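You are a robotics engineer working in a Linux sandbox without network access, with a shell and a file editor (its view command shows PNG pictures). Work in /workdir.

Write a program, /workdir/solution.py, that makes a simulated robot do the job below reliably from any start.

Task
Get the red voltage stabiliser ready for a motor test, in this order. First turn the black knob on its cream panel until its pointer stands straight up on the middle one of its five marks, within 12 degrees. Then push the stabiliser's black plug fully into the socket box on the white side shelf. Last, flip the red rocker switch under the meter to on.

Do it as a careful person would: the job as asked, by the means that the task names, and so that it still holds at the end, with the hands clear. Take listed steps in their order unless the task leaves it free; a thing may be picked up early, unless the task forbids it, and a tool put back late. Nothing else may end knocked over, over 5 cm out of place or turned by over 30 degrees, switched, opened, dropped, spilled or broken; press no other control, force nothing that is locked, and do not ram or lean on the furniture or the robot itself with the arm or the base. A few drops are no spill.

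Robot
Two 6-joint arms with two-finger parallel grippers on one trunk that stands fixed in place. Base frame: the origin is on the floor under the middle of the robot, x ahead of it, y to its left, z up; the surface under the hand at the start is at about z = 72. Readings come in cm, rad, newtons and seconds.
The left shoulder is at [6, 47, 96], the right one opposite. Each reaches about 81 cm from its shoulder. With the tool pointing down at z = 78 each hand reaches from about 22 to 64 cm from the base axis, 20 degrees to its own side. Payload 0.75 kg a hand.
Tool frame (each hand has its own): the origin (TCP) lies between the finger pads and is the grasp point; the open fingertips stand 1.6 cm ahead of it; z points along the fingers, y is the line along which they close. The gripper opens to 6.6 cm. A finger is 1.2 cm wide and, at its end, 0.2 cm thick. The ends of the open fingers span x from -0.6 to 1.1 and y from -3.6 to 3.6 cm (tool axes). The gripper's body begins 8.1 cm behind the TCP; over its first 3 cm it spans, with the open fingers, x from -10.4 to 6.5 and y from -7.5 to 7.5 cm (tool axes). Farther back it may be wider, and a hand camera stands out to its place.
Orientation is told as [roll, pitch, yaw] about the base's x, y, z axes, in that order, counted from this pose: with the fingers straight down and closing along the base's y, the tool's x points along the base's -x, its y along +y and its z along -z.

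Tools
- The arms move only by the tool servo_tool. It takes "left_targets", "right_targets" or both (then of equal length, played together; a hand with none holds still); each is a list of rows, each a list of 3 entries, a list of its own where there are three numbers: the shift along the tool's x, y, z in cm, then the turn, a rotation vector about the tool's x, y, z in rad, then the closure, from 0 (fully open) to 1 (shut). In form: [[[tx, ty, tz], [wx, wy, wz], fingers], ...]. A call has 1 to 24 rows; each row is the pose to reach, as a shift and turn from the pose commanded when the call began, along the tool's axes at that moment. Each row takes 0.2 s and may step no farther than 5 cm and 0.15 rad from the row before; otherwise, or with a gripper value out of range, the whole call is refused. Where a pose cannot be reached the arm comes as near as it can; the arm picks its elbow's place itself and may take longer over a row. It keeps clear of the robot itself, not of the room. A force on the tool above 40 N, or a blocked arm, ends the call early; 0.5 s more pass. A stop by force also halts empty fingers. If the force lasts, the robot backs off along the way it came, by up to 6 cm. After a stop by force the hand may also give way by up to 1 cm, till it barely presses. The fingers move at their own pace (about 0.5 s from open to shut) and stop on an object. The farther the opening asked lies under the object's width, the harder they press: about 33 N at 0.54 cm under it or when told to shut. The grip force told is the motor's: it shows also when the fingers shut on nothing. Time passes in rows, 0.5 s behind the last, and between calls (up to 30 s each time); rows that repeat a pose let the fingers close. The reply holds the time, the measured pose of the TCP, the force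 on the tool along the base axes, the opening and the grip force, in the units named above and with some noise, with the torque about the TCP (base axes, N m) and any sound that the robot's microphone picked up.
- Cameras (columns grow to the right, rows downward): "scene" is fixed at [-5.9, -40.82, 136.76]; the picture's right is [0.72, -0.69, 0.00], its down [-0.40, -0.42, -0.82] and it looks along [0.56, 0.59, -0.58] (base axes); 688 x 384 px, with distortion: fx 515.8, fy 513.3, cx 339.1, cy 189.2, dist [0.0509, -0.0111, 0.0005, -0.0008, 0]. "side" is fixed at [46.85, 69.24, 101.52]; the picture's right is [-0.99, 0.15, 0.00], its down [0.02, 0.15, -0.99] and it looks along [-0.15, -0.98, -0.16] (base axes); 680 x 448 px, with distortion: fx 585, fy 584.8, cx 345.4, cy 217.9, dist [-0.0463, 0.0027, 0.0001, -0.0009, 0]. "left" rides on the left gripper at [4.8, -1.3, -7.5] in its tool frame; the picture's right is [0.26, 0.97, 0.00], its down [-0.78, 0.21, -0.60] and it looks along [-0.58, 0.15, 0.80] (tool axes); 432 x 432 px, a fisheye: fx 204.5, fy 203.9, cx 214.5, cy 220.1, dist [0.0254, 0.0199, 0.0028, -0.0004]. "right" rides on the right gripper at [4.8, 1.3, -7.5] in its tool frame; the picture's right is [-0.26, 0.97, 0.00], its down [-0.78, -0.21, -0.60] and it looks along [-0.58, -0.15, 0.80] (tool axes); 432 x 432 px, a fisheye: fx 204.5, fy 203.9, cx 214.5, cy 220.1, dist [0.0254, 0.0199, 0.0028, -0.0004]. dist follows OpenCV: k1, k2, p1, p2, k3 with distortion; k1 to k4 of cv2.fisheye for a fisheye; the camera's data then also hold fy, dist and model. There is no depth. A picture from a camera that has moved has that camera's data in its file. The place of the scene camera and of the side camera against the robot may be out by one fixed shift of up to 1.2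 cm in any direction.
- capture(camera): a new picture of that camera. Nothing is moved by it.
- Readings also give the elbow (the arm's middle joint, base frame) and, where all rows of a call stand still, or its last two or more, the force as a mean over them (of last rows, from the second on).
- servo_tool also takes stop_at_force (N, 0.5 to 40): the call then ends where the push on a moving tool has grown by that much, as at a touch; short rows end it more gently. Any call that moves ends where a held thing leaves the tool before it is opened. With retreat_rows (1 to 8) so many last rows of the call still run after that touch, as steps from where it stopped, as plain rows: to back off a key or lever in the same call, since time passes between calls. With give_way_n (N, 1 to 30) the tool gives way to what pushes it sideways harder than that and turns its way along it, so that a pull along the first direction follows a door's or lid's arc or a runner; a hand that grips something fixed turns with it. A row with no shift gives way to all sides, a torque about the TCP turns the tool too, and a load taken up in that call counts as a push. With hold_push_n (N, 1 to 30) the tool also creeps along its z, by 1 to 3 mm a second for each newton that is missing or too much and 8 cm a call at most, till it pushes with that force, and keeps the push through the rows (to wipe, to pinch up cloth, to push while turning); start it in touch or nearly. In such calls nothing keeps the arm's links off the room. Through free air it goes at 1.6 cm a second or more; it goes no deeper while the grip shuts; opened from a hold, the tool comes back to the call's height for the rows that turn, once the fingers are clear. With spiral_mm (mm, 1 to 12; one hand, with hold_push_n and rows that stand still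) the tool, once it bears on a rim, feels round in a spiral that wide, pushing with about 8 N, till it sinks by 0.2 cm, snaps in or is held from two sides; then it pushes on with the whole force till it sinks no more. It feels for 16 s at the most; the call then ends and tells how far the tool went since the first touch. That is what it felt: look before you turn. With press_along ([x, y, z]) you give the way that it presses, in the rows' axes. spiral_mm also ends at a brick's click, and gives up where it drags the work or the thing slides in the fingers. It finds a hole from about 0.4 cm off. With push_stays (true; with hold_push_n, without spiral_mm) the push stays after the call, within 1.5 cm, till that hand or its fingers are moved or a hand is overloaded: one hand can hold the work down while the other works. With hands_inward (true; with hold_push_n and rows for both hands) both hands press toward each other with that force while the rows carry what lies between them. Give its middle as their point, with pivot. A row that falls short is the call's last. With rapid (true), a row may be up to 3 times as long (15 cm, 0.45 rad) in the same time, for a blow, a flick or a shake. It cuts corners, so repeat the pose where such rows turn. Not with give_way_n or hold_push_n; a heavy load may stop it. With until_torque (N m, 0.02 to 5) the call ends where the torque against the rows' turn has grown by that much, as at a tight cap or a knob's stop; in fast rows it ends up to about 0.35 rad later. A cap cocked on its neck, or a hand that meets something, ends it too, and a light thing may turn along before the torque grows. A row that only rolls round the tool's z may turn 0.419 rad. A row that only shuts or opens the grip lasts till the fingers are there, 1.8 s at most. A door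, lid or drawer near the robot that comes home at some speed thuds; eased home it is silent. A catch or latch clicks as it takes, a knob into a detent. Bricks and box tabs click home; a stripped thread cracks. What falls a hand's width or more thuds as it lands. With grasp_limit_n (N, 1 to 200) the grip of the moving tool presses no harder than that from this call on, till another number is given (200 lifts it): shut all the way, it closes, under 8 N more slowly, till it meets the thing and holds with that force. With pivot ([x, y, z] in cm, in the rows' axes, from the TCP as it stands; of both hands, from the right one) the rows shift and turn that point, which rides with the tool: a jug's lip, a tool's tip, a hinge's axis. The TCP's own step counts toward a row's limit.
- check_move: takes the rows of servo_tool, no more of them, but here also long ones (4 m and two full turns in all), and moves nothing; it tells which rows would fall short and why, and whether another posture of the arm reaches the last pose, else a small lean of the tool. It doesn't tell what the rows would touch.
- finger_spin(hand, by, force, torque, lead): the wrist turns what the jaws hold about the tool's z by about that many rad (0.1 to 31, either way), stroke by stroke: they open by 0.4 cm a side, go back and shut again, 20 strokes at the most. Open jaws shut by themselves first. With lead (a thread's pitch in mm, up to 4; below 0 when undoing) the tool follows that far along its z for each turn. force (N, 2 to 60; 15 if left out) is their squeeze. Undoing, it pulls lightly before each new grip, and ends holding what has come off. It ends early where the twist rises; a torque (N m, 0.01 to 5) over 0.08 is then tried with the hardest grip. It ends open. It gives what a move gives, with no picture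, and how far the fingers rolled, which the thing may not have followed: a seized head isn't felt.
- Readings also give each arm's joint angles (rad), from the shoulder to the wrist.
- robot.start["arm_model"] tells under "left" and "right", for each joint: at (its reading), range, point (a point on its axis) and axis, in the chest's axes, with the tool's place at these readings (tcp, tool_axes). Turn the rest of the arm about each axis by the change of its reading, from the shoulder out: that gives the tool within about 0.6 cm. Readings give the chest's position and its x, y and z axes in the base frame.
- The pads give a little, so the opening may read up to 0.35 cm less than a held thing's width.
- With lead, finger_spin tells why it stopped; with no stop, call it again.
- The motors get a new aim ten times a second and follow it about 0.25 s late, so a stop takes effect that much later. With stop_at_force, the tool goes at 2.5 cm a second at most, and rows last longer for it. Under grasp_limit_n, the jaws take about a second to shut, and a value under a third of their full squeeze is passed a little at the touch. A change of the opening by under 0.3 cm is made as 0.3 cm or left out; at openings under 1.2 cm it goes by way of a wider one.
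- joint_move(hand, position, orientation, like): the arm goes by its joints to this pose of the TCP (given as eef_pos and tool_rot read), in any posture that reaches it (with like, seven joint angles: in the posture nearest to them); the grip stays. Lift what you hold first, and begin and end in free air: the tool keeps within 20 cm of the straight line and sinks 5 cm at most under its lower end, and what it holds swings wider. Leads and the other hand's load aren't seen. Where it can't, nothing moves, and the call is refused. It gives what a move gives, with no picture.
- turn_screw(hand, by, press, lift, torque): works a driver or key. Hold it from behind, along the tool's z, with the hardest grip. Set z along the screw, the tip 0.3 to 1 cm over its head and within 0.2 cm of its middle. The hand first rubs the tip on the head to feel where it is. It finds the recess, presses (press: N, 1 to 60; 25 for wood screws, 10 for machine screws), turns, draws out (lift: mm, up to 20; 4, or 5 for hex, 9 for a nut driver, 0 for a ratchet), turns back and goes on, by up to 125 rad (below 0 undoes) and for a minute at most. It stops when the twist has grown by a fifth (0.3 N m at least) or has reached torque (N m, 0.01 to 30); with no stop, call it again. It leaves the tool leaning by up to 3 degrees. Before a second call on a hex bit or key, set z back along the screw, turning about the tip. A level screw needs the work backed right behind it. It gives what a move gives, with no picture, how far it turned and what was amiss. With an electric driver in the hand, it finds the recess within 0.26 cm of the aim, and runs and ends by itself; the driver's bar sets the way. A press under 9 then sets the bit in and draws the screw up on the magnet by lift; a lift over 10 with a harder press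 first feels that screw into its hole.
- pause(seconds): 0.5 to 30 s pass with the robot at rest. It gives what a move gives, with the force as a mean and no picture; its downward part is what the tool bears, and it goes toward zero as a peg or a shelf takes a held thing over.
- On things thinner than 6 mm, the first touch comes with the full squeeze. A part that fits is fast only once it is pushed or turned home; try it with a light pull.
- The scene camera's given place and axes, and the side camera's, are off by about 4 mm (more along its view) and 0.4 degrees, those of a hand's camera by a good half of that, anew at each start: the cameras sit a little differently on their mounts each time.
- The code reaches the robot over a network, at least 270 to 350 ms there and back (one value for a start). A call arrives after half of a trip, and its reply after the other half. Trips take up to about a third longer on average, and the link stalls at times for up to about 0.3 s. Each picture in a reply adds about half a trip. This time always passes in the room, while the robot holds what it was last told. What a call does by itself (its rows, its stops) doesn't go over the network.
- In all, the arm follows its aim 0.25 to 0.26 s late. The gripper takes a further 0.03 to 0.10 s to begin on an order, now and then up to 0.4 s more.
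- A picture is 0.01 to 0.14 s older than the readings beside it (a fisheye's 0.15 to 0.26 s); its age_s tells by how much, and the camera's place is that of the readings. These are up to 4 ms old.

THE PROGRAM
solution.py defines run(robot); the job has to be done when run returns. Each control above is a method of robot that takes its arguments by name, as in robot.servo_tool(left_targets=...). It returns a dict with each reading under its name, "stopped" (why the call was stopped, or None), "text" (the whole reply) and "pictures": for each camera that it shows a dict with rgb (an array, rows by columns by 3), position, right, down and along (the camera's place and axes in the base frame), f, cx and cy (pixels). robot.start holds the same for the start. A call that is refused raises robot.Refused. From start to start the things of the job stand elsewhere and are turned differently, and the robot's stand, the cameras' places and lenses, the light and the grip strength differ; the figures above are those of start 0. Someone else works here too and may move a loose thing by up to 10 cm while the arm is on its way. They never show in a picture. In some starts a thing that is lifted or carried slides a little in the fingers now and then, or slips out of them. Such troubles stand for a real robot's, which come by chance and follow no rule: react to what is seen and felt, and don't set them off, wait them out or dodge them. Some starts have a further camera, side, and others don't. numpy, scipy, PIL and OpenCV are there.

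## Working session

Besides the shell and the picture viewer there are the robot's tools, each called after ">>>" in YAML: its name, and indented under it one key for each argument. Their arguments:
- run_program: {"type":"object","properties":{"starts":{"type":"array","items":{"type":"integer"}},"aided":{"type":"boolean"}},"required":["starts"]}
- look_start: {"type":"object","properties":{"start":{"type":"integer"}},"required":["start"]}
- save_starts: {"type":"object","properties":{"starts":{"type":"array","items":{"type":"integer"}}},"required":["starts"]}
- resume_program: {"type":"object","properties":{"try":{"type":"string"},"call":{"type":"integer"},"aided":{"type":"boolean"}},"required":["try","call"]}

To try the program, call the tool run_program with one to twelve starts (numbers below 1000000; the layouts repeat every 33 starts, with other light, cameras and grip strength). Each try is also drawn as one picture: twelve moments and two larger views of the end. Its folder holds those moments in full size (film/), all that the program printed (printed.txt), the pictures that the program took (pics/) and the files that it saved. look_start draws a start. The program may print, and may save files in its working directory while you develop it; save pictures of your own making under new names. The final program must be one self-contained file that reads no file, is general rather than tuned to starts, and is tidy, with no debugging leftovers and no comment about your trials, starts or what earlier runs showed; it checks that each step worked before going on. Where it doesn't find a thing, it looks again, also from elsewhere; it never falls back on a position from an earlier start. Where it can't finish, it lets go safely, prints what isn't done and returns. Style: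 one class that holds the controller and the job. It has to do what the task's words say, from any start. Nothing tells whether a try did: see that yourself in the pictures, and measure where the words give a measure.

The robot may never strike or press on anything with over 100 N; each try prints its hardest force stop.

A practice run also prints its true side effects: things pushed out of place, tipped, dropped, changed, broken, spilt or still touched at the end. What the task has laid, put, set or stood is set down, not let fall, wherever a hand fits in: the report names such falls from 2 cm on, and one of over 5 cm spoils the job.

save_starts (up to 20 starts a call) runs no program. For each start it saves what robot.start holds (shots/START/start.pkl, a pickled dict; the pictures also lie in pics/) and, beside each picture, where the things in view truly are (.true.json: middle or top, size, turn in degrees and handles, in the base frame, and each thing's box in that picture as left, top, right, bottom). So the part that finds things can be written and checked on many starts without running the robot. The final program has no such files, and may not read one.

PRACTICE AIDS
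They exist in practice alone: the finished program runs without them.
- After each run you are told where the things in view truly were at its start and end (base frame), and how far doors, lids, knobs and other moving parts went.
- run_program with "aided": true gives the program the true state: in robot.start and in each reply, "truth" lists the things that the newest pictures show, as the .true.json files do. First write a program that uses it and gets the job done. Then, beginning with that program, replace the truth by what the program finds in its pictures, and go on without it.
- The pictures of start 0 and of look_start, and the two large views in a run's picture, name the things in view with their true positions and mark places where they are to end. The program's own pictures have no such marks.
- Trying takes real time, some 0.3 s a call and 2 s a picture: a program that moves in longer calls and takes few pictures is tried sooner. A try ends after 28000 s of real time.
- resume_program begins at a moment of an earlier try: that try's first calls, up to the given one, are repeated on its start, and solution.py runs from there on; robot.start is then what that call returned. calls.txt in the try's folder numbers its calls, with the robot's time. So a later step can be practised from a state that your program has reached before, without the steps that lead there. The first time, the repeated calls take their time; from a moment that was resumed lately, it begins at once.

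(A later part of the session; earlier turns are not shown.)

View /workdir/dev/m.png

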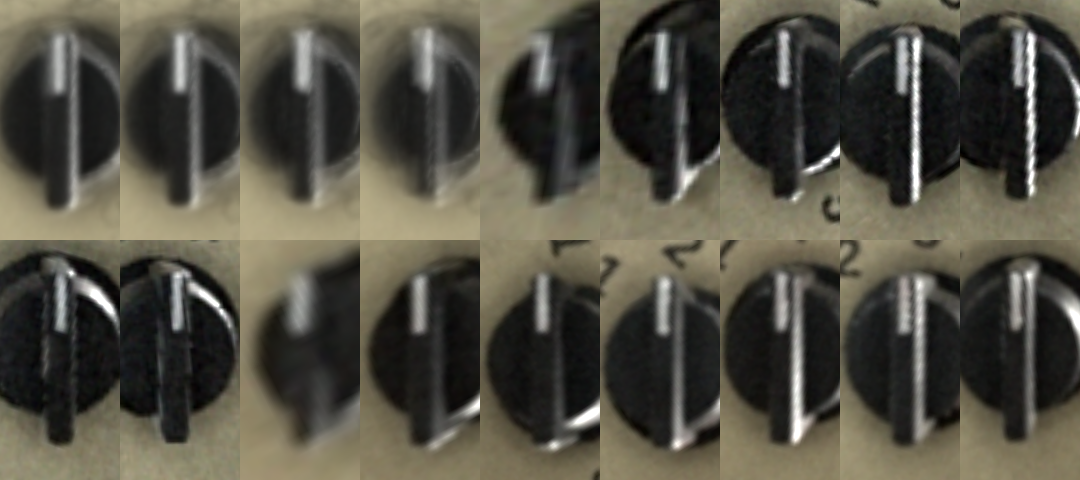

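```bash
cd /workdir; ls; wc -l src/* dev/*.py; cat src/00_head.py src/10_vision.py src/20_shapes.py
```

```text
dev
pics
runs
shots
solution.py
src
start0
   66 src/00_head.py
  214 src/10_vision.py
  175 src/20_shapes.py
  136 src/30_arm.py
  201 src/40_control.py
  115 src/50_look.py
   39 src/60_knob.py
   24 dev/a10.py
   45 dev/a11.py
   34 dev/a12.py
    6 dev/a13.py
   24 dev/a14.py
   15 dev/a15.py
   36 dev/a16.py
   19 dev/a17.py
   14 dev/a18.py
   15 dev/a2.py
   13 dev/a3.py
   17 dev/a4.py
   10 dev/a5.py
   14 dev/a6.py
   14 dev/a7.py
    5 dev/a8.py
   13 dev/a9.py
   17 dev/b1.py
   13 dev/b2.py
   13 dev/b3.py
   40 dev/base.py
   20 dev/calib.py
   27 dev/cam.py
  103 dev/core0.py
   28 dev/e1.py
   37 dev/e2.py
   27 dev/e3.py
   16 dev/e4.py
    6 dev/e5.py
   47 dev/hook.py
   25 dev/kin.py
   42 dev/lib.py
   13 dev/mont.py
   16 dev/plot.py
   11 dev/summ.py
   22 dev/t1.py
   22 dev/t2.py
   10 dev/t3.py
 1819 total
"""Set the stabiliser's knob, plug the stabiliser in and switch it on.

Lengths are in cm and angles in rad. A pose is a 4 x 4 matrix; world poses are in the base frame.
"""
import itertools
from types import SimpleNamespace

import cv2
import numpy as np
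from scipy.optimize import least_squares
from scipy.spatial.transform import Rotation

UP = np.array([0.0, 0.0, 1.0])
HANDS = ("left", "right")
TOOL_DOWN = np.diag([-1.0, 1.0, -1.0])
DEG = np.pi / 180


def unit(v):
    v = np.asarray(v, float)
    return v / np.maximum(np.linalg.norm(v, axis=-1, keepdims=True), 1e-12)


def pose(shift=(0, 0, 0), turn=(0, 0, 0)):
    """A pose from a shift and a rotation vector or matrix."""
    turn = np.asarray(turn, float)
    T = np.eye(4)
    T[:3, :3] = turn if turn.ndim == 2 else cv2.Rodrigues(turn)[0]
    T[:3, 3] = shift
    return T


def inv(T):
    return pose(-T[:3, :3].T @ T[:3, 3], T[:3, :3].T)


def rotvec(T):
    return Rotation.from_matrix(T[:3, :3]).as_rotvec()


def apply(T, points):
    return np.asarray(points, float) @ T[:3, :3].T + T[:3, 3]


def facing(place, z, x):
    """The pose at `place` with this z axis and its x axis as near to `x` as can be."""
    z = unit(z)
    x = unit(np.asarray(x, float) - z * np.dot(x, z))
    return pose(place, np.column_stack([x, np.cross(z, x), z]))


def blend(A, B, t):
    step = inv(A) @ B
    return A @ pose(t * step[:3, 3], t * rotvec(step))


def gap(A, B):
    """Distance and angle between two poses."""
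    return np.linalg.norm(A[:3, 3] - B[:3, 3]), np.linalg.norm(rotvec(inv(A) @ B))


def box_distance(points, T, low, high):
    local = apply(inv(T), points)
    out = np.maximum(np.asarray(low) - local, local - np.asarray(high))
    return np.linalg.norm(np.maximum(out, 0), axis=-1) + np.minimum(out.max(-1), 0)


# ---------------------------------------------------------------------------- pictures

def project(view, points):
    """Pixels of points that are given in the camera's axes."""
    pic = view.pic
    d = pic.get("dist", np.zeros(5))
    x, y, z = np.moveaxis(points, -1, 0)
    if pic.get("model") == "fisheye":
        r = np.maximum(np.hypot(x, y), 1e-9)
        t = np.arctan2(r, z)
        s = t * t
        k = t * (1 + s * (d[0] + s * (d[1] + s * (d[2] + s * d[3])))) / r
        u, v = x * k, y * k
    else:
        x, y = x / np.maximum(z, 1e-3), y / np.maximum(z, 1e-3)
        s = np.minimum(x * x + y * y, 1.5)
        k = 1 + s * (d[0] + s * (d[1] + s * d[4]))
        u = x * k + 2 * d[2] * x * y + d[3] * (s + 2 * x * x)
        v = y * k + d[2] * (s + 2 * y * y) + 2 * d[3] * x * y
    pixels = np.stack([pic["f"] * u + pic["cx"], pic.get("fy", pic["f"]) * v + pic["cy"]], -1)
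    return np.clip(pixels, -3000, 3000)


def sight(view, pixels):
    """World directions of pixels."""
    pic = view.pic
    flat = (np.reshape(pixels, (-1, 2)) - (pic["cx"], pic["cy"])) / (pic["f"], pic.get("fy", pic["f"]))
    r = np.maximum(np.linalg.norm(flat, axis=1, keepdims=True), 1e-9)
    t = np.linspace(0, 1.5 if pic.get("model") == "fisheye" else 0.85, 200)
    radius = project(view, np.column_stack([np.sin(t), 0 * t, np.cos(t)]))[:, 0] - pic["cx"]
    t = np.interp(r, radius / pic["f"], t)
    return np.hstack([flat / r * np.sin(t), np.cos(t)]) @ view.place[:3, :3].T


def on_level(view, pixels, height):
    """World points at this height that the pixels show (far away for rays that miss it)."""
    rays, eye = sight(view, pixels), view.place[:3, 3]
    return eye + rays * ((height - eye[2]) / np.minimum(rays[:, 2:], -1e-3))


def sample(image, pixels):
    flat = np.asarray(pixels, np.float32).reshape(-1, pixels.shape[-2], 2)
    values = cv2.remap(image, flat, None, cv2.INTER_LINEAR, borderMode=cv2.BORDER_CONSTANT)
    return values.reshape(pixels.shape[:-1] + image.shape[2:])


def make_view(pic, place):
    """A picture with its camera's pose, prepared for finding edges."""
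    rgb = np.asarray(pic["rgb"], np.float32)
    view = SimpleNamespace(pic=pic, place=place, rgb=rgb, maps=None)
    view.light = cv2.GaussianBlur(np.sqrt(rgb @ np.float32([0.2, 0.6, 0.2]) + 4), (0, 0), 0.7)
    soft = cv2.GaussianBlur(rgb, (0, 0), 1.3)
    view.tint = np.sqrt(soft[..., 0] + 4) - np.sqrt(soft[..., 2] + 4)
    view.free = np.zeros(rgb.shape[:2], np.float32)
    view.free[3:-3, 3:-3] = 1
    if pic.get("model") == "fisheye":
        rows, columns = np.indices(view.free.shape)
        view.free *= np.hypot(columns - pic["cx"], rows - pic["cy"]) < 1.1 * pic["f"]
    return view


def hide(view, corners):
    """Leave out what lies behind the polygon with these world corners."""
    t = np.linspace(0, 1, 9)[:, None]
    border = np.vstack([a + t * (b - a) for a, b in zip(corners, np.roll(corners, -1, 0))])
    cv2.fillPoly(view.free, [np.int32(np.round(project(view, apply(inv(view.place), border))))], 0)


# An outline is an array of rows (point, tangent, kind). Seen in the picture, a STEP is brighter
# on the left of its tangent, an EDGE is a step either way and a LINE is thin and dark.
STEP, EDGE, LINE = 0, 1, 2


def path(corners, kind, spacing=0.5, closed=False):
    corners = np.asarray(corners, float)
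    rows = []
    for a, b in zip(corners, np.roll(corners, -1, 0) if closed else corners[1:]):
        n = max(1, round(np.linalg.norm(b - a) / spacing))
        rows += [np.r_[a + (b - a) * (i + 0.5) / n, unit(b - a), kind] for i in range(n)]
    return np.array(rows)


def ring(x, y, z, radius, kind, count, bright_inside=False):
    t = np.arange(count) * 2 * np.pi / count
    c, s, one, way = np.cos(t), np.sin(t), np.ones(count), 1 if bright_inside else -1
    return np.column_stack([x + radius * c, y + radius * s, z * one,
                            -way * s, way * c, 0 * one, kind * one])


def frame(x, y, z, width, height, kind, spacing=0.5, bright_inside=False):
    turns = [(-1, -1), (1, -1), (1, 1), (-1, 1)][::1 if bright_inside else -1]
    return path([(x + a * width / 2, y + b * height / 2, z) for a, b in turns], kind, spacing, True)


def drawn(view, shape, T):
    """The outline of `shape` at the world pose T, with its pixels and their normals."""
    seen = inv(view.place) @ T
    outline = shape(inv(seen)[:3, 3])
    points = apply(seen, outline[:, :3])
    pixels = project(view, points)
    along = unit(project(view, points + 0.01 * outline[:, 3:6] @ seen[:3, :3].T) - pixels)
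    return outline, pixels, np.column_stack([along[:, 1], -along[:, 0]])


def edge_maps(view, pad):
    """How well each pixel answers to each kind of edge in each of 16 directions."""
    if view.maps is None:
        slopes = [[cv2.Sobel(image, cv2.CV_32F, dx, 1 - dx, scale=1 / 8) for dx in (1, 0)]
                  for image in (cv2.GaussianBlur(view.light, (0, 0), 0.7), 2 * view.tint)]
        total = sum(gx * gx + gy * gy for gx, gy in slopes) + 0.012
        maps = np.zeros((2, 16) + view.free.shape, np.float32)
        for k in range(16):
            c, s = np.cos(k * np.pi / 8), np.sin(k * np.pi / 8)
            light, tint = [np.float32(gx * c + gy * s) for gx, gy in slopes]
            either = ((light * light + tint * tint) / total) ** 2
            for kind, answer in ((STEP, either * (light > 0)), (EDGE, either)):
                answer = cv2.blur(cv2.dilate(answer, np.ones((3, 3))), (3, 3))
                maps[kind, k] = np.where(view.free > 0, answer, 0.15)
        view.maps = np.pad(maps, ((0, 0), (0, 0), (pad, pad), (pad, pad)), constant_values=0.15)
    return view.maps


def search(view, shape, guesses, radius, keep=4, stride=2):
    """Slide each guess over the picture by up to `radius` pixels.

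    Gives the best few as (score, guess, the pixel to which the guess's origin has slid).
    """
    pad = 128
    maps = edge_maps(view, pad)
    windows = np.lib.stride_tricks.sliding_window_view(maps, (2 * radius + 1,) * 2, (2, 3))
    found = []
    for T in guesses:
        outline, pixels, normals = drawn(view, shape, T)
        corner = np.clip(np.int32(np.round(pixels)) + pad - radius, 0,
                         np.array(windows.shape[3:1:-1]) - 1)
        way = np.int32(np.round(np.arctan2(normals[:, 1], normals[:, 0]) * 8 / np.pi)) % 16
        kind = np.minimum(np.int32(outline[:, 6]), EDGE)
        score = windows[kind, way, corner[:, 1], corner[:, 0], ::stride, ::stride].mean(0)
        row, column = np.unravel_index(score.argmax(), score.shape)
        origin = project(view, apply(inv(view.place), T[:3, 3]))
        found.append((score.max(), T, origin + np.array([column, row]) * stride - radius))
    return sorted(found, key=lambda item: -item[0])[:keep]


def swung(view, T, pixel):
    """The pose T, turned about the camera until its origin shows at this pixel."""
    eye = view.place[:3, 3]
    old, new = unit(T[:3, 3] - eye), sight(view, pixel)[0]
    axis = np.cross(old, new)
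    return pose(eye, unit(axis) * np.arctan2(np.linalg.norm(axis), old @ new)) @ pose(-eye) @ T


def nearest_edges(view, kinds, pixels, normals, reach):
    """For each outline point, the way along its normal to a fitting edge, and its strength."""
    steps = np.arange(-2 * reach - 4, 2 * reach + 5) / 2
    grid = pixels[:, None] + steps[:, None] * normals[:, None]
    side = 0.7 * normals[:, None, ::-1] * (1, -1)
    light, tint = [sum(sample(image, grid + k * side) for k in (-1, 0, 1)) / 3
                   for image in (view.light, view.tint)]
    rise, change = [image[:, 4:-2] - image[:, 2:-4] for image in (light, tint)]
    dip = 0.8 * (np.minimum(light[:, 6:], light[:, :-6]) - light[:, 3:-3])
    answer = np.choose(np.int32(kinds)[:, None], [rise, np.hypot(rise, 2 * change), dip])
    answer = np.maximum(answer, 0) * (sample(view.free, grid[:, 3:-3]) > 0.99)
    before, middle, after = answer[:, :-2], answer[:, 1:-1], answer[:, 2:]
    strength = middle ** 2 / (middle ** 2 + 0.012) * ((middle >= before) & (middle > after))
    steps = steps[4:-4]
    best = (strength * middle ** 0.25 * np.exp(-0.7 * (steps / reach) ** 2)).argmax(1)
    a, b, c, strength = [v[np.arange(len(best)), best] for v in (before, middle, after, strength)]
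    return steps[best] + np.clip(0.25 * (c - a) / np.maximum(2 * b - a - c, 1e-6), -0.3, 0.3), strength


def refine(view, shape, T, spread, prior=None, reaches=(5, 4, 3, 2, 2, 1.5)):
    """Fit the pose T to the picture's edges.

    `spread` tells how far it may stray from `prior`, in shifts and turns along the prior's axes.
    Gives the pose, the share of the visible outline that lies on edges and the share in view.
    """
    prior = T if prior is None else prior
    stiffness = np.diag(1 / np.square(spread))
    back = inv(view.place)
    for reach in reaches:
        outline, pixels, normals = drawn(view, shape, T)
        way, strength = nearest_edges(view, outline[:, 6], pixels, normals, reach)
        goal = pixels + way[:, None] * normals
        slopes = np.column_stack([
            ((project(view, apply(back @ T @ pose(d[:3], d[3:]), outline[:, :3])) - pixels)
             * normals).sum(1) for d in 1e-4 * np.eye(6)]) / 1e-4
        for _ in range(3):
            miss = ((goal - project(view, apply(back @ T, outline[:, :3]))) * normals).sum(1)
            weight = 2 * strength / (1 + (miss / (0.35 * reach)) ** 2) ** 2
            off = inv(prior) @ T
            step = np.linalg.solve((slopes.T * weight) @ slopes + stiffness,
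                                   (slopes.T * weight) @ miss - stiffness @ np.r_[off[:3, 3], rotvec(off)])
            T = T @ pose(step[:3], step[3:])
    free = sample(view.free, pixels) > 0.99
    return T, (strength * np.exp(-(miss / 1.0) ** 2))[free].sum() / max(free.sum(), 1), free.mean()


def locate(view, shape, guess, spread, radius, tries=60):
    """Find a shape near a guessed pose: gives the pose, its fit and the share of it in view."""
    random = np.random.default_rng(0)
    best = refine(view, shape, guess, spread)
    centre = guess
    for scale in (1, 0.5, 0.25):
        draws = scale * np.asarray(spread) * random.uniform(-1.3, 1.3, (tries, 6))
        origin = project(view, apply(inv(view.place), centre[:3, 3]))
        guesses = [swung(view, centre @ pose(d[:3], d[3:]), origin) for d in draws]
        for _, T, pixel in search(view, shape, guesses, max(4, int(radius * scale ** 2)), 4):
            fit = refine(view, shape, swung(view, T, pixel), spread, guess)
            best = max(best, fit, key=lambda f: f[1] * min(f[2] + 0.4, 1))
        centre = best[0]
    return best



# ---------------------------------------------------------------------------- the things
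# A shape gives its outline as seen from `eye`, both in the thing's own axes.
# Panel: origin on the bench under its middle, x to the viewer's right, y up, z out of it.
# Socket: origin between its holes, x along them, z up.
# Plug: origin in the middle of its body, x along its two pins, the cord toward -y, z up.

CASE = (-10.75, 0, -29.5), (10.75, 17.2, 0)
KNOB = np.array([4.25, 7.6, 0.0])
ROCKER = np.array([-7.37, 3.69, 0.0])
PLUG_HALF = np.array([1.7, 1.14, 1.05])
PIN_X, PIN_END = 1.05, 3.0
PIPE = (7.1, -0.8, -9), (9.1, 1.4, 150)
BENCH, SOCKET_TOP, LOOSE_HEIGHT = 72.0, 73.4, 4.3


def rod(eye, axis, centres, radii, stations, kind=EDGE):
    """The outline of the hull of round rods that run along one axis."""
    across = [(axis + 1) % 3, (axis + 2) % 3]
    way = np.asarray(centres, float) - eye[across]
    far, mean = np.linalg.norm(way, axis=1), way.mean(0)
    bearing = np.arctan2(mean[0] * way[:, 1] - mean[1] * way[:, 0], way @ mean)
    if np.ptp(bearing) > 2.4 or far.min() < 1.2 * np.max(radii):
        return np.zeros((0, 7))
    rows = np.zeros((2, len(stations), 7))
    for side, row in zip((-1, 1), rows):
        k = (side * bearing + np.max(radii) / far).argmax()
        t = np.arctan2(way[k, 1], way[k, 0]) + side * (np.pi / 2 + np.arcsin(np.mean(radii) / far[k]))
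        row[:, axis], row[:, 6] = stations, kind
        row[:, across] = centres[k] + np.outer(radii, (np.cos(t), np.sin(t)))
        row[:, 3:6] = unit(row[-1, :3] - row[0, :3])
    return rows.reshape(-1, 7)


def raised(eye, outline, height):
    """The outline of a dark boss: at its foot on the viewer's side, at its top on the other."""
    rows = outline.copy()
    outward = np.column_stack([-rows[:, 4], rows[:, 3]])
    rows[((eye[:2] - rows[:, :2]) * outward).sum(1) < 0, 2] = height
    return rows


def panel_shape(eye):
    return np.vstack([
        raised(eye, frame(-5.26, 11.11, 0, 6.86, 5.69, STEP, 0.8), 0.41),
        frame(-5.26, 11.11, 0.39, 6.28, 5.11, STEP, 0.75, bright_inside=True),
        raised(eye, frame(*ROCKER, 1.42, 2.06, STEP, 0.65), 0.55),
        ring(-3.76, 3.99, 0.09, 0.54, EDGE, 8),
        raised(eye, ring(*KNOB, 1.85, STEP, 24), 1.35),
        path([(-10.49, 2, 0), (-10.49, 16.93, 0), (10.43, 16.93, 0), (10.43, 1.5, 0)], EDGE, 1.3),
        path([(-8, 0.73, 0), (10, 0.73, 0)], STEP, 1.3)])


SOCKET_OUTLINE = np.vstack([frame(0, 0, -0.1, 8.3, 8.3, EDGE, 0.8), ring(0, 0, 0, 2.46, LINE, 32),
                            ring(PIN_X, 0, 0, 0.2, STEP, 8), ring(-PIN_X, 0, 0, 0.2, STEP, 8)])


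def socket_shape(eye):
    return SOCKET_OUTLINE


def plug_shape(eye):
    core, body = PLUG_HALF - 0.3, []
    for axis, count in enumerate((9, 6, 6)):
        b, c = core[(axis + 1) % 3], core[(axis + 2) % 3]
        body.append(rod(eye, axis, [(b, c), (b, -c), (-b, c), (-b, -c)], 0.3,
                        np.linspace(-1, 1, count) * core[axis]))
    parts = np.vstack(
        [rod(eye, 1, [(0, 0)], np.linspace(0.42, 0.27, 6), np.linspace(-1.4, -3.1, 6))]
        + [rod(eye, 2, [(x, 0)], 0.21, np.linspace(-1.3, -2.7, 5)) for x in (-PIN_X, PIN_X)]
        + [(x, 0, -PIN_END, 1, 0, 0, EDGE) for x in (-PIN_X, PIN_X)])
    toward = parts[:, None, :3] + np.linspace(0, 5, 21)[:, None] * unit(eye - parts[:, :3])[:, None]
    return np.vstack(body + [parts[(np.abs(toward) - PLUG_HALF).max(2).min(1) > 0.05]])


def finger_shape(eye):
    """The open fingers, in the tool's axes."""
    lines = [[(0.86, 3.3, 1.6), (-0.13, 3.3, 1.6), (-2.53, 3.95, -5.22)],
             [(-1.71, 4.0, -5.58), (0.22, 3.49, -0.15), (1.05, 3.88, -4.3)],
             [(0.86, 3.3, 1.6), (1.85, 3.92, -3.79)], [(0.84, 3.55, 1.6), (1.91, 5.63, -3.6)],
             [(-1.71, 4.0, -5.58), (1.37, 4.04, -5.59)]]
    return np.vstack([path(np.multiply(line, (1, side, 1)), EDGE) for line in lines for side in (-1, 1)])


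def hide_fingers(view, tool, opening):
    corners = np.array([(1.1, 0.3, 1.75), (1, -0.12, 1.75), (-0.3, -0.12, 1.75), (-2.8, 0.5, -5.2),
                        (-2.2, 0.5, -8), (2.9, 0.5, -8), (3.1, 2.4, -5.4), (2.1, 2.4, -3.6)])
    for side in (-1, 1):
        hide(view, apply(tool, (corners + (0, opening / 2, 0)) * (1, side, 1)))
    view.free[385:] = 0


def upright_panel(x, y, heading):
    out = np.array([np.cos(heading), np.sin(heading), 0])
    return facing((x, y, BENCH), out, np.cross(UP, out))


def find_case(views):
    """The panel's pose, roughly, from the red of the stabiliser's case in the pictures."""
    low, high = np.array(CASE)
    grid = (np.array(list(itertools.product(range(5), repeat=2))) + 0.5) / 5
    points, normals, areas = [], [], []
    for axis, end in ((0, 0), (0, 1), (1, 1), (2, 0), (2, 1)):
        points.append(low + np.insert(grid, axis, end, 1) * (high - low))
        normals.append(np.tile(np.eye(3)[axis] * (2 * end - 1), (len(grid), 1)))
        areas.append(np.full(len(grid), np.delete(high - low, axis).prod()))
    points, normals, areas = np.vstack(points), np.vstack(normals), np.concatenate(areas)
    is_front = normals[:, 2] > 0
    reds = []
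    for view in views:
        r, g, b = np.moveaxis(cv2.GaussianBlur(view.rgb, (0, 0), 1.5), -1, 0)
        red = (r - 2 * g + b) / (r + g + b + 30)
        red = np.clip((red - np.median(red[view.free > 0]) - 0.03) / 0.04, 0, 1) * (r > b)
        reds.append(cv2.GaussianBlur(np.float32(red - 0.25) * view.free, (0, 0), 2))

    def score(places):
        frames = np.array([upright_panel(x, y, heading) for x, y, heading in places])
        world = points @ frames[:, :3, :3].transpose(0, 2, 1) + frames[:, None, :3, 3]
        outward = normals @ frames[:, :3, :3].transpose(0, 2, 1)
        total = 0
        for view, red in zip(views, reds):
            eye = view.place[:3, 3]
            nearness = np.linalg.norm(eye - (50, 0, BENCH)) / np.linalg.norm(eye - world, axis=-1)
            shown = np.maximum((unit(eye - world) * outward).sum(-1), 0) * areas * nearness ** 2
            seen = sample(red, project(view, apply(inv(view.place), world)))
            total = total + (shown * np.where(is_front, -np.maximum(seen, 0), seen)).sum(1)
        return total

    random = np.random.default_rng(0)
    places = np.array([(x, y, np.arctan2(-y, -x) + turn * DEG) for x in range(20, 80, 4)
                       for y in range(-60, 61, 4) for turn in (-20, 0, 20)])
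    for scale in (1, 0.6, 0.35, 0.2):
        best = places[score(places).argmax()]
        places = np.vstack([best, best + scale * random.normal(size=(200, 3)) * (3, 3, 0.1)])
    return upright_panel(*best)


def scan(view, shape, stances, region, spread, keep=8):
    """Search a picture for a thing that rests in one of these stances (poses over the origin).

    `region` tells which world points come into question. Gives (fit, pose) pairs, best first.
    """
    height, (rows, columns) = stances[0][2, 3], view.free.shape
    tiles = np.array([(u, v) for v in range(24, rows, 48) for u in range(24, columns, 48)], float)
    found = []
    for pixel, point in zip(tiles, on_level(view, tiles, height)):
        u, v = np.int32(pixel)
        if region(point) and view.free[v - 24:v + 24, u - 24:u + 24].mean() > 0.25:
            found += search(view, shape, [pose(point - UP * height) @ T for T in stances], 24, 2)
    fits = []
    for _, T, pixel in sorted(found, key=lambda item: -item[0])[:2 * keep]:
        T = pose(on_level(view, pixel, height)[0], T[:3, :3])
        T, fit, shown = refine(view, shape, T, spread, reaches=(3, 2, 2, 1.5, 1.5))
        fits.append((fit * min(shown + 0.2, 1), T))
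    return sorted(fits, key=lambda item: -item[0])[:keep]


def agreed(findings, chance):
    """Rank the poses found in several pictures by how far their fits, together, beat chance."""
    ranked = []
    for fit, T in sorted(itertools.chain(*findings), key=lambda item: -item[0]):
        support = [max([other - chance for other, U in found if gap(T, U)[0] < 3.5] + [0]) for found in findings]
        ranked.append((sum(support) + 0.5 * fit, T))
    poses = []
    for _, T in sorted(ranked, key=lambda item: -item[0]):
        if all(gap(T, U)[0] > 3.5 for U in poses):
            poses.append(T)
    return poses


def knob_grip(panel, pitch, roll):
    """The tool's pose on the knob: pitched down, then rolled anticlockwise about the knob's axis."""
    lean = facing((0, 0, 1.3), (0, -np.sin(pitch), -np.cos(pitch)), (0, -1, 0))
    return panel @ pose(KNOB, UP * roll) @ lean @ pose((-0.33, 0, -1))
```

```bash
cd /workdir; cat src/30_arm.py src/40_control.py
```

```text
# ---------------------------------------------------------------------------- the arms
# Joints, from the shoulder out: waist, shoulder, elbow, forearm roll, wrist pitch, wrist roll.

# How far the command has to lead each joint while it moves down (first row) or up.
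LAG = np.array([[-3, -33, -7, -5, -8, -3], [3, 10, 10, 3, 3, 5]]) / 1000


def camera_place(pic):
    left, _, right = np.linalg.svd(np.column_stack([pic["right"], pic["down"], pic["along"]]))
    return pose(pic["position"], left @ right)


def tool_reading(readings, hand):
    turn = Rotation.from_euler("xyz", readings[hand + "_tool_rot"]).as_matrix()
    return pose(readings[hand + "_eef_pos"], turn @ TOOL_DOWN)


def describe_arm(start, hand):
    """The arm's build, and its state as the controller keeps it."""
    model = start["arm_model"][hand]
    points, axes = np.array(model["point"]), np.array(model["axis"])
    upper, fore, tool = points[3] - points[1], points[5] - points[3], model["tcp"] - points[5]
    sign = np.sign([axes[0, 2], 1, 1, axes[4] @ fore, 1, axes[6] @ tool])
    heading = sign[0] * model["at"][0]
    aim = tool_reading(start, hand)
    return SimpleNamespace(
        hand=hand, sign=sign, shoulder=points[1] + start["chest position"],
        links=np.linalg.norm([upper, fore, tool], axis=1),
        crook=np.arctan2(upper[:2] @ (np.cos(heading), np.sin(heading)), upper[2]) - model["at"][1],
        limits=np.sort(np.delete(model["range"], 2, 0) * sign[:, None], 1),
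        told_mount=inv(aim) @ camera_place(start["pictures"][hand]), mount=None,
        offset=np.zeros(6), lag=LAG.copy(), aim=aim, closure=0.0, holding=False)


def chain(arm, q):
    """Tool poses, elbows and wrists for rows of joint angles."""
    q = np.atleast_2d(q)

    def link(length, slope):
        return length * np.column_stack([np.sin(slope) * np.cos(q[:, 0]),
                                         np.sin(slope) * np.sin(q[:, 0]), np.cos(slope)])

    elbows = arm.shoulder + link(arm.links[0], q[:, 1] + arm.crook)
    wrists = elbows + link(arm.links[1], q[:, 1] + q[:, 2])
    turns = (Rotation.from_euler("ZY", np.column_stack([q[:, 0], q[:, 1] + q[:, 2]]))
             * Rotation.from_euler("ZYZ", q[:, 3:])).as_matrix()
    tools = np.tile(np.eye(4), (len(q), 1, 1))
    tools[:, :3, :3], tools[:, :3, 3] = turns, wrists + arm.links[2] * turns[:, :, 2]
    return tools, elbows, wrists


def forward(arm, q):
    return chain(arm, q)[0][0]


def twist(A, B):
    """The shift and turn from pose A to pose B, in A's axes."""
    step = inv(A) @ B
    return np.r_[step[:3, 3], rotvec(step)]


def polished(arm, q, T):
    """The joint angles q, corrected a little so that they give the tool pose T."""
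    tools = chain(arm, np.vstack([q, q + 1e-5 * np.eye(6)]))[0]
    weight = np.repeat([1.0, 20.0], 3)
    slopes = np.array([twist(tools[0], tool) * weight for tool in tools[1:]]) / 1e-5
    return q + np.linalg.solve(slopes @ slopes.T + 4 * np.eye(6), slopes @ (twist(tools[0], T) * weight))


def slack(arm, q):
    """How far the joints are from their stops and the elbow from being stretched."""
    read = q - arm.offset
    return min((read - arm.limits[:, 0]).min(), (arm.limits[:, 1] - read).min(),
               (read[2] - arm.crook - 0.15) / 2)


def postures(arm, T, margin=0.04):
    """The joint angles, with the wrist bent either way, that give the tool pose T."""
    upper, fore, tool = arm.links
    wrist = T[:3, 3] - tool * T[:3, 2] - arm.shoulder
    span = np.linalg.norm(wrist)
    if not 10 < span < upper + fore - 0.05:
        return []
    heading = np.arctan2(wrist[1], wrist[0])
    lift = np.arccos(wrist[2] / span) - np.arccos((upper ** 2 + span ** 2 - fore ** 2) / (2 * upper * span))
    bend = np.pi - np.arccos((upper ** 2 + fore ** 2 - span ** 2) / (2 * upper * fore))
    M = (pose(turn=UP * heading) @ pose(turn=(0, lift + bend, 0)))[:3, :3].T @ T[:3, :3]
    both = [np.array([heading, lift - arm.crook, bend + arm.crook,
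                      np.arctan2(way * M[1, 2], way * M[0, 2]), way * np.arccos(np.clip(M[2, 2], -1, 1)),
                      np.arctan2(way * M[2, 1], -way * M[2, 0])]) for way in (1, -1)]
    return [q for q in both if slack(arm, q) >= margin]


def follow(arm, q, poses, margin=0.0):
    """The joint angles through these poses from q on, or None if the arm can't follow them."""
    path = []
    for T in poses:
        options = [p for p in postures(arm, T, margin) if np.abs(p - q).max() < 0.7]
        if not options:
            return None
        q = options[0]
        path.append(q)


def line(A, B, step=0.7, turn=0.05):
    """Poses along the straight way from A (left out) to B."""
    count = int(max(np.divide(gap(A, B), (step, turn)))) + 1
    return [blend(A, B, (k + 1) / count) for k in range(count)]


def joint_line(arm, a, b, step=3.0, turn=0.11):
    tools = chain(arm, np.linspace(a, b, 7))[0]
    far, angle = 6 * np.max([gap(A, B) for A, B in zip(tools, tools[1:])], 0)
    count = int(max(far / step, angle / turn, np.abs(b - a).max() / 0.2)) + 1
    return np.linspace(a, b, count + 1)[1:]


def balls(arm, q, opening):
    """Spheres (centres for each row of q, radii) that fill the arm; 13 for fingers and load first."""
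    finger = [(0.25, 0.1, 1.1, 0.5), (0, 0.3, -0.8, 1), (-1, 0.6, -3.3, 1.2), (1, 0.6, -3.3, 1.2),
              (-1.8, 1, -5.8, 1.4), (1.8, 1, -5.8, 1.4)]
    hand = np.array(
        [(x, side * (opening / 2 + y), z, r) for side in (-1, 1) for x, y, z, r in finger]
        + [(1.2, 0, 2, 2) if arm.holding else (0, 0, -9, 1)]
        + [(x, y, -9.6, 1.6) for x in (-1.8, 1.8) for y in (-6.2, -3, 0, 3, 6.2)]
        + [(x, y, z, 1.5) for y in (-1.1, 1.1) for x, z in ((-9, -10.3), (-7, -9.6), (-8.6, -12.5))]
        + [(5, arm.told_mount[1, 3], -8.3, 1.7), (0, 0, -13, 3.5), (0, 0, -17, 3.3), (-5, 0, -13, 2)])
    tools, elbows, wrists = chain(arm, q)
    t = np.linspace(0, 1, 7)[:, None]
    centres = np.concatenate([hand[:, :3] @ tools[:, :3, :3].transpose(0, 2, 1) + tools[:, None, :3, 3],
                              elbows[:, None] + t * (wrists - elbows)[:, None],
                              arm.shoulder + t[3:] * (elbows - arm.shoulder)[:, None]], 1)
    return centres, np.r_[hand[:, 3], np.full(11, 3.5)]


def aimed(target, heading, pitch, distance):
    """A tool pose that points at a target from this far, with the camera on its lower side."""
    level = np.array([np.cos(heading), np.sin(heading), 0])
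    z = level * np.cos(pitch) - UP * np.sin(pitch)
    return facing(target - distance * z, z, -level - UP)


def backed(T, distance):
    return T @ pose((0, 0, -distance))


def lifted(T, height):
    return pose(UP * height) @ T


def bearing(v):
    return np.arctan2(v[1], v[0])


class Job:
    """Controls the two arms and does the job with them.

    Joint angles and tool poses in here are the true ones: the readings plus the joint offsets
    that the hand cameras have shown. A step that can't be finished raises RuntimeError.
    """

    def __init__(self, robot):
        self.robot, self.now = robot, robot.start
        self.left, self.right = self.arms = [describe_arm(robot.start, hand) for hand in HANDS]
        self.panel = self.socket = self.plug = None
        self.sightings = []

    # ------------------------------------------------------------------------ moving

    def joints(self, arm, reading=None):
        reading = tool_reading(self.now, arm.hand) if reading is None else reading
        return polished(arm, np.delete(self.now[arm.hand + "_joint angles"], 2) * arm.sign, reading) + arm.offset

    def tool(self, arm):
        return forward(arm, self.joints(arm))

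    def opening(self, arm):
        return self.now[arm.hand + "_opening"]

    def send(self, arm, poses, **options):
        """Command these poses, one a row; tells whether all of them were played."""
        steps = []
        for A, B in zip([arm.aim] + poses, poses):
            steps += line(A, B, 4.8, 0.145)
        for first in range(0, len(steps), 24):
            part = steps[first:first + 24]
            rows = [twist(arm.aim, T).reshape(2, 3).tolist() + [arm.closure] for T in part]
            self.now = self.robot.servo_tool(**{arm.hand + "_targets": rows}, **options)
            arm.aim = part[-1]
            if self.now["stopped"]:
                arm.aim = tool_reading(self.now, arm.hand)
                return False
        return True

    def drive(self, arm, path, free=True, **options):
        """Play a path of joint angles, with each joint led by the lag that its friction causes.

        In free air, what is left of the way at the end corrects the lags.
        """
        turned, way, commands = self.joints(arm), np.zeros(6), []
        for q in path:
            way = np.where(np.abs(q - turned) > 0.0015, np.sign(q - turned), way)
            turned = np.where((q - turned) * way > 0, q, turned)
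            commands.append(q - arm.offset + arm.lag.mean(0) + way * (arm.lag[1] - arm.lag[0]) / 2)
        played = self.send(arm, list(chain(arm, commands + commands[-1:] * 2)[0]), **options)
        if played and free:
            short = (path[-1] - self.joints(arm)) * (0.6, 0.7, 0.6, 0.15, 0.25, 0.15)
            arm.lag = np.clip(arm.lag + short * [way < 0, way > 0], LAG - 0.02, LAG + 0.02)
        return played

    def glide(self, arm, *goals, **options):
        """Move the tool along straight lines."""
        poses = [T for A, B in zip((self.tool(arm),) + goals, goals) for T in line(A, B)]
        path = follow(arm, self.joints(arm), poses)
        if path is None:
            raise RuntimeError(f"the {arm.hand} arm can't follow a straight line")
        return self.drive(arm, path, **options)

    def settle(self, arm, goal, within=0.2, point=(0, 0, 0), tries=5):
        """Go straight to a pose and correct with the big joints until a point of the tool is there."""
        self.glide(arm, goal)
        for _ in range(tries):
            q = self.joints(arm)
            places = chain(arm, np.vstack([q, q + 1e-4 * np.eye(6)[:3]]))[0] @ np.r_[point, 1]
            miss = apply(goal, point) - places[0, :3]
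            if np.linalg.norm(miss) < within:
                return True
            q[:3] += np.linalg.solve((places[1:, :3] - places[0, :3]).T / 1e-4, miss)
            self.drive(arm, [q])
        return np.linalg.norm(apply(goal, point) - apply(self.tool(arm), point)) < within

    def set_fingers(self, arm, closure):
        arm.closure = closure
        self.send(arm, [arm.aim] * 4)

    def clearance(self, arm, path, reaching=False, floor=LOOSE_HEIGHT):
        """The free room round the arm at each posture.

        With `reaching`, the fingers and what they hold don't count. Up to `floor` over the bench
        there may be loose things.
        """
        centres, radii = balls(arm, path, 6.6 * (1 - arm.closure) if not arm.holding else 3.4)
        boxes = [(np.eye(4), (-20, -58, 78), (17.6, 58, 84))]
        if self.panel is not None:
            boxes += [(self.panel, *CASE), (self.panel, KNOB - (1.9, 1.9, 0), KNOB + (1.9, 1.9, 2.4))]
        if self.socket is not None:
            boxes += [(self.socket, (-4.7, -4.7, -9), (4.7, 4.7, 0)), (self.socket, *PIPE)]
        room = np.min([box_distance(centres, *box) for box in boxes], 0)
        other = self.right if arm is self.left else self.left
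        others, other_radii = balls(other, self.joints(other), 6.6)
        apart = np.linalg.norm(centres[:, :, None] - others[0], axis=-1) - other_radii - 2
        room = np.min([room, apart.min(-1), centres[..., 2] - BENCH - floor], 0) - radii
        return room[:, 13 * reaching:].min(1)

    def route(self, arm, goal, want):
        """A path of joint angles to `goal` that keeps `want` clear, or nearly what its ends have."""
        start = self.joints(arm)
        ends, rooms = chain(arm, [start, goal])[0], self.clearance(arm, [start, goal])

        def through(*stops):
            stops = [q for q in stops if q is not None]
            path = np.vstack([joint_line(arm, a, b) for a, b in zip(stops, stops[1:])])
            away = np.linalg.norm(chain(arm, path)[0][:, None, :3, 3] - ends[:, :3, 3], axis=-1)
            need = np.minimum((rooms - 0.3 + 0.15 * away).min(1), want)
            return path if (self.clearance(arm, path) >= need).all() else None

        def raised_from(q, back, up):
            path = follow(arm, q, line(forward(arm, q), lifted(backed(forward(arm, q), back), up), 2), 0.03)
            return None if path is None or back + up == 0 else path[-1]

        lifts = [(0, 0), (5, 0), (3, 5), (0, 10), (6, 12)]
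        for first, last in sorted(itertools.product(lifts, lifts), key=np.sum):
            path = through(start, raised_from(start, *first), raised_from(goal, *last), goal)
            if path is not None:
                return path
        random = np.random.default_rng(0)
        for spread in np.linspace(0.1, 0.6, 150):
            via = (start + goal) / 2 + spread * random.normal(size=6)
            if slack(arm, via) > 0.05:
                path = through(start, raised_from(start, 4, 2), via, raised_from(goal, 4, 2), goal)
                if path is not None:
                    return path
        return None

    def margin(self, arm):
        """The room to keep: more while the arm's offsets aren't known."""
        return 2.5 if any(view.arm is arm for view, _, _ in self.sightings) else 4.5

    def travel(self, arm, goal):
        """Go to a posture through free air; tells whether there was a way."""
        for _ in range(3):
            path = self.route(arm, goal, self.margin(arm))
            if path is None:
                return False
            if not self.drive(arm, path):
                raise RuntimeError(f"the {arm.hand} arm met something on its way")
            if np.abs(self.joints(arm) - goal).max() < 0.3:
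                return True
        return False

    def visit(self, arm, poses, room=None):
        """Go to the first of these tool poses that is in reach and has room."""
        room = self.margin(arm) - 1 if room is None else room
        for T in poses:
            options = [q for q in postures(arm, T) if abs(q[3]) < 2.2]
            for q in sorted(options, key=lambda q: np.abs(q - self.joints(arm)).sum()):
                if self.clearance(arm, q)[0] >= room and self.travel(arm, q):
                    return True
        return False

    def park(self, arm):
        """Draw the arm back, out of the other one's way."""
        inward = -np.sign(arm.shoulder[1])
        spots = [(arm.shoulder + (reach * np.cos(turn), inward * reach * np.sin(turn), 8), inward * turn)
                 for turn in (0.4, 0.7, 1.0) for reach in (23, 19)]
        if not self.visit(arm, [aimed(place, heading, 75 * DEG, 0) for place, heading in spots], 5):
            raise RuntimeError(f"the {arm.hand} arm has no way back")

    def plan(self, arm, poses, floor=LOOSE_HEIGHT):
        """The best way to lead the tool through these poses: its merit and its first posture."""
        best = -np.inf, None
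        steps = [T for A, B in zip(poses, poses[1:]) for T in line(A, B, 2, 0.15)]
        for q in postures(arm, poses[0]):
            path = follow(arm, q, steps, 0.05)
            if path is None:
                continue
            path = np.vstack([q, path])
            room = self.clearance(arm, path, True, floor).min()
            if room > 0.4:
                straight_wrist = max(0.3 - np.abs(path[:, 4]).min(), 0)
                stretched = max(0.2 - min(slack(arm, p) for p in path), 0)
                merit = min(room, 2) - 8 * straight_wrist - 8 * stretched - 0.4 * np.abs(path[:, 3]).max()
                best = max(best, (merit, q), key=lambda option: option[0])
        return best
```

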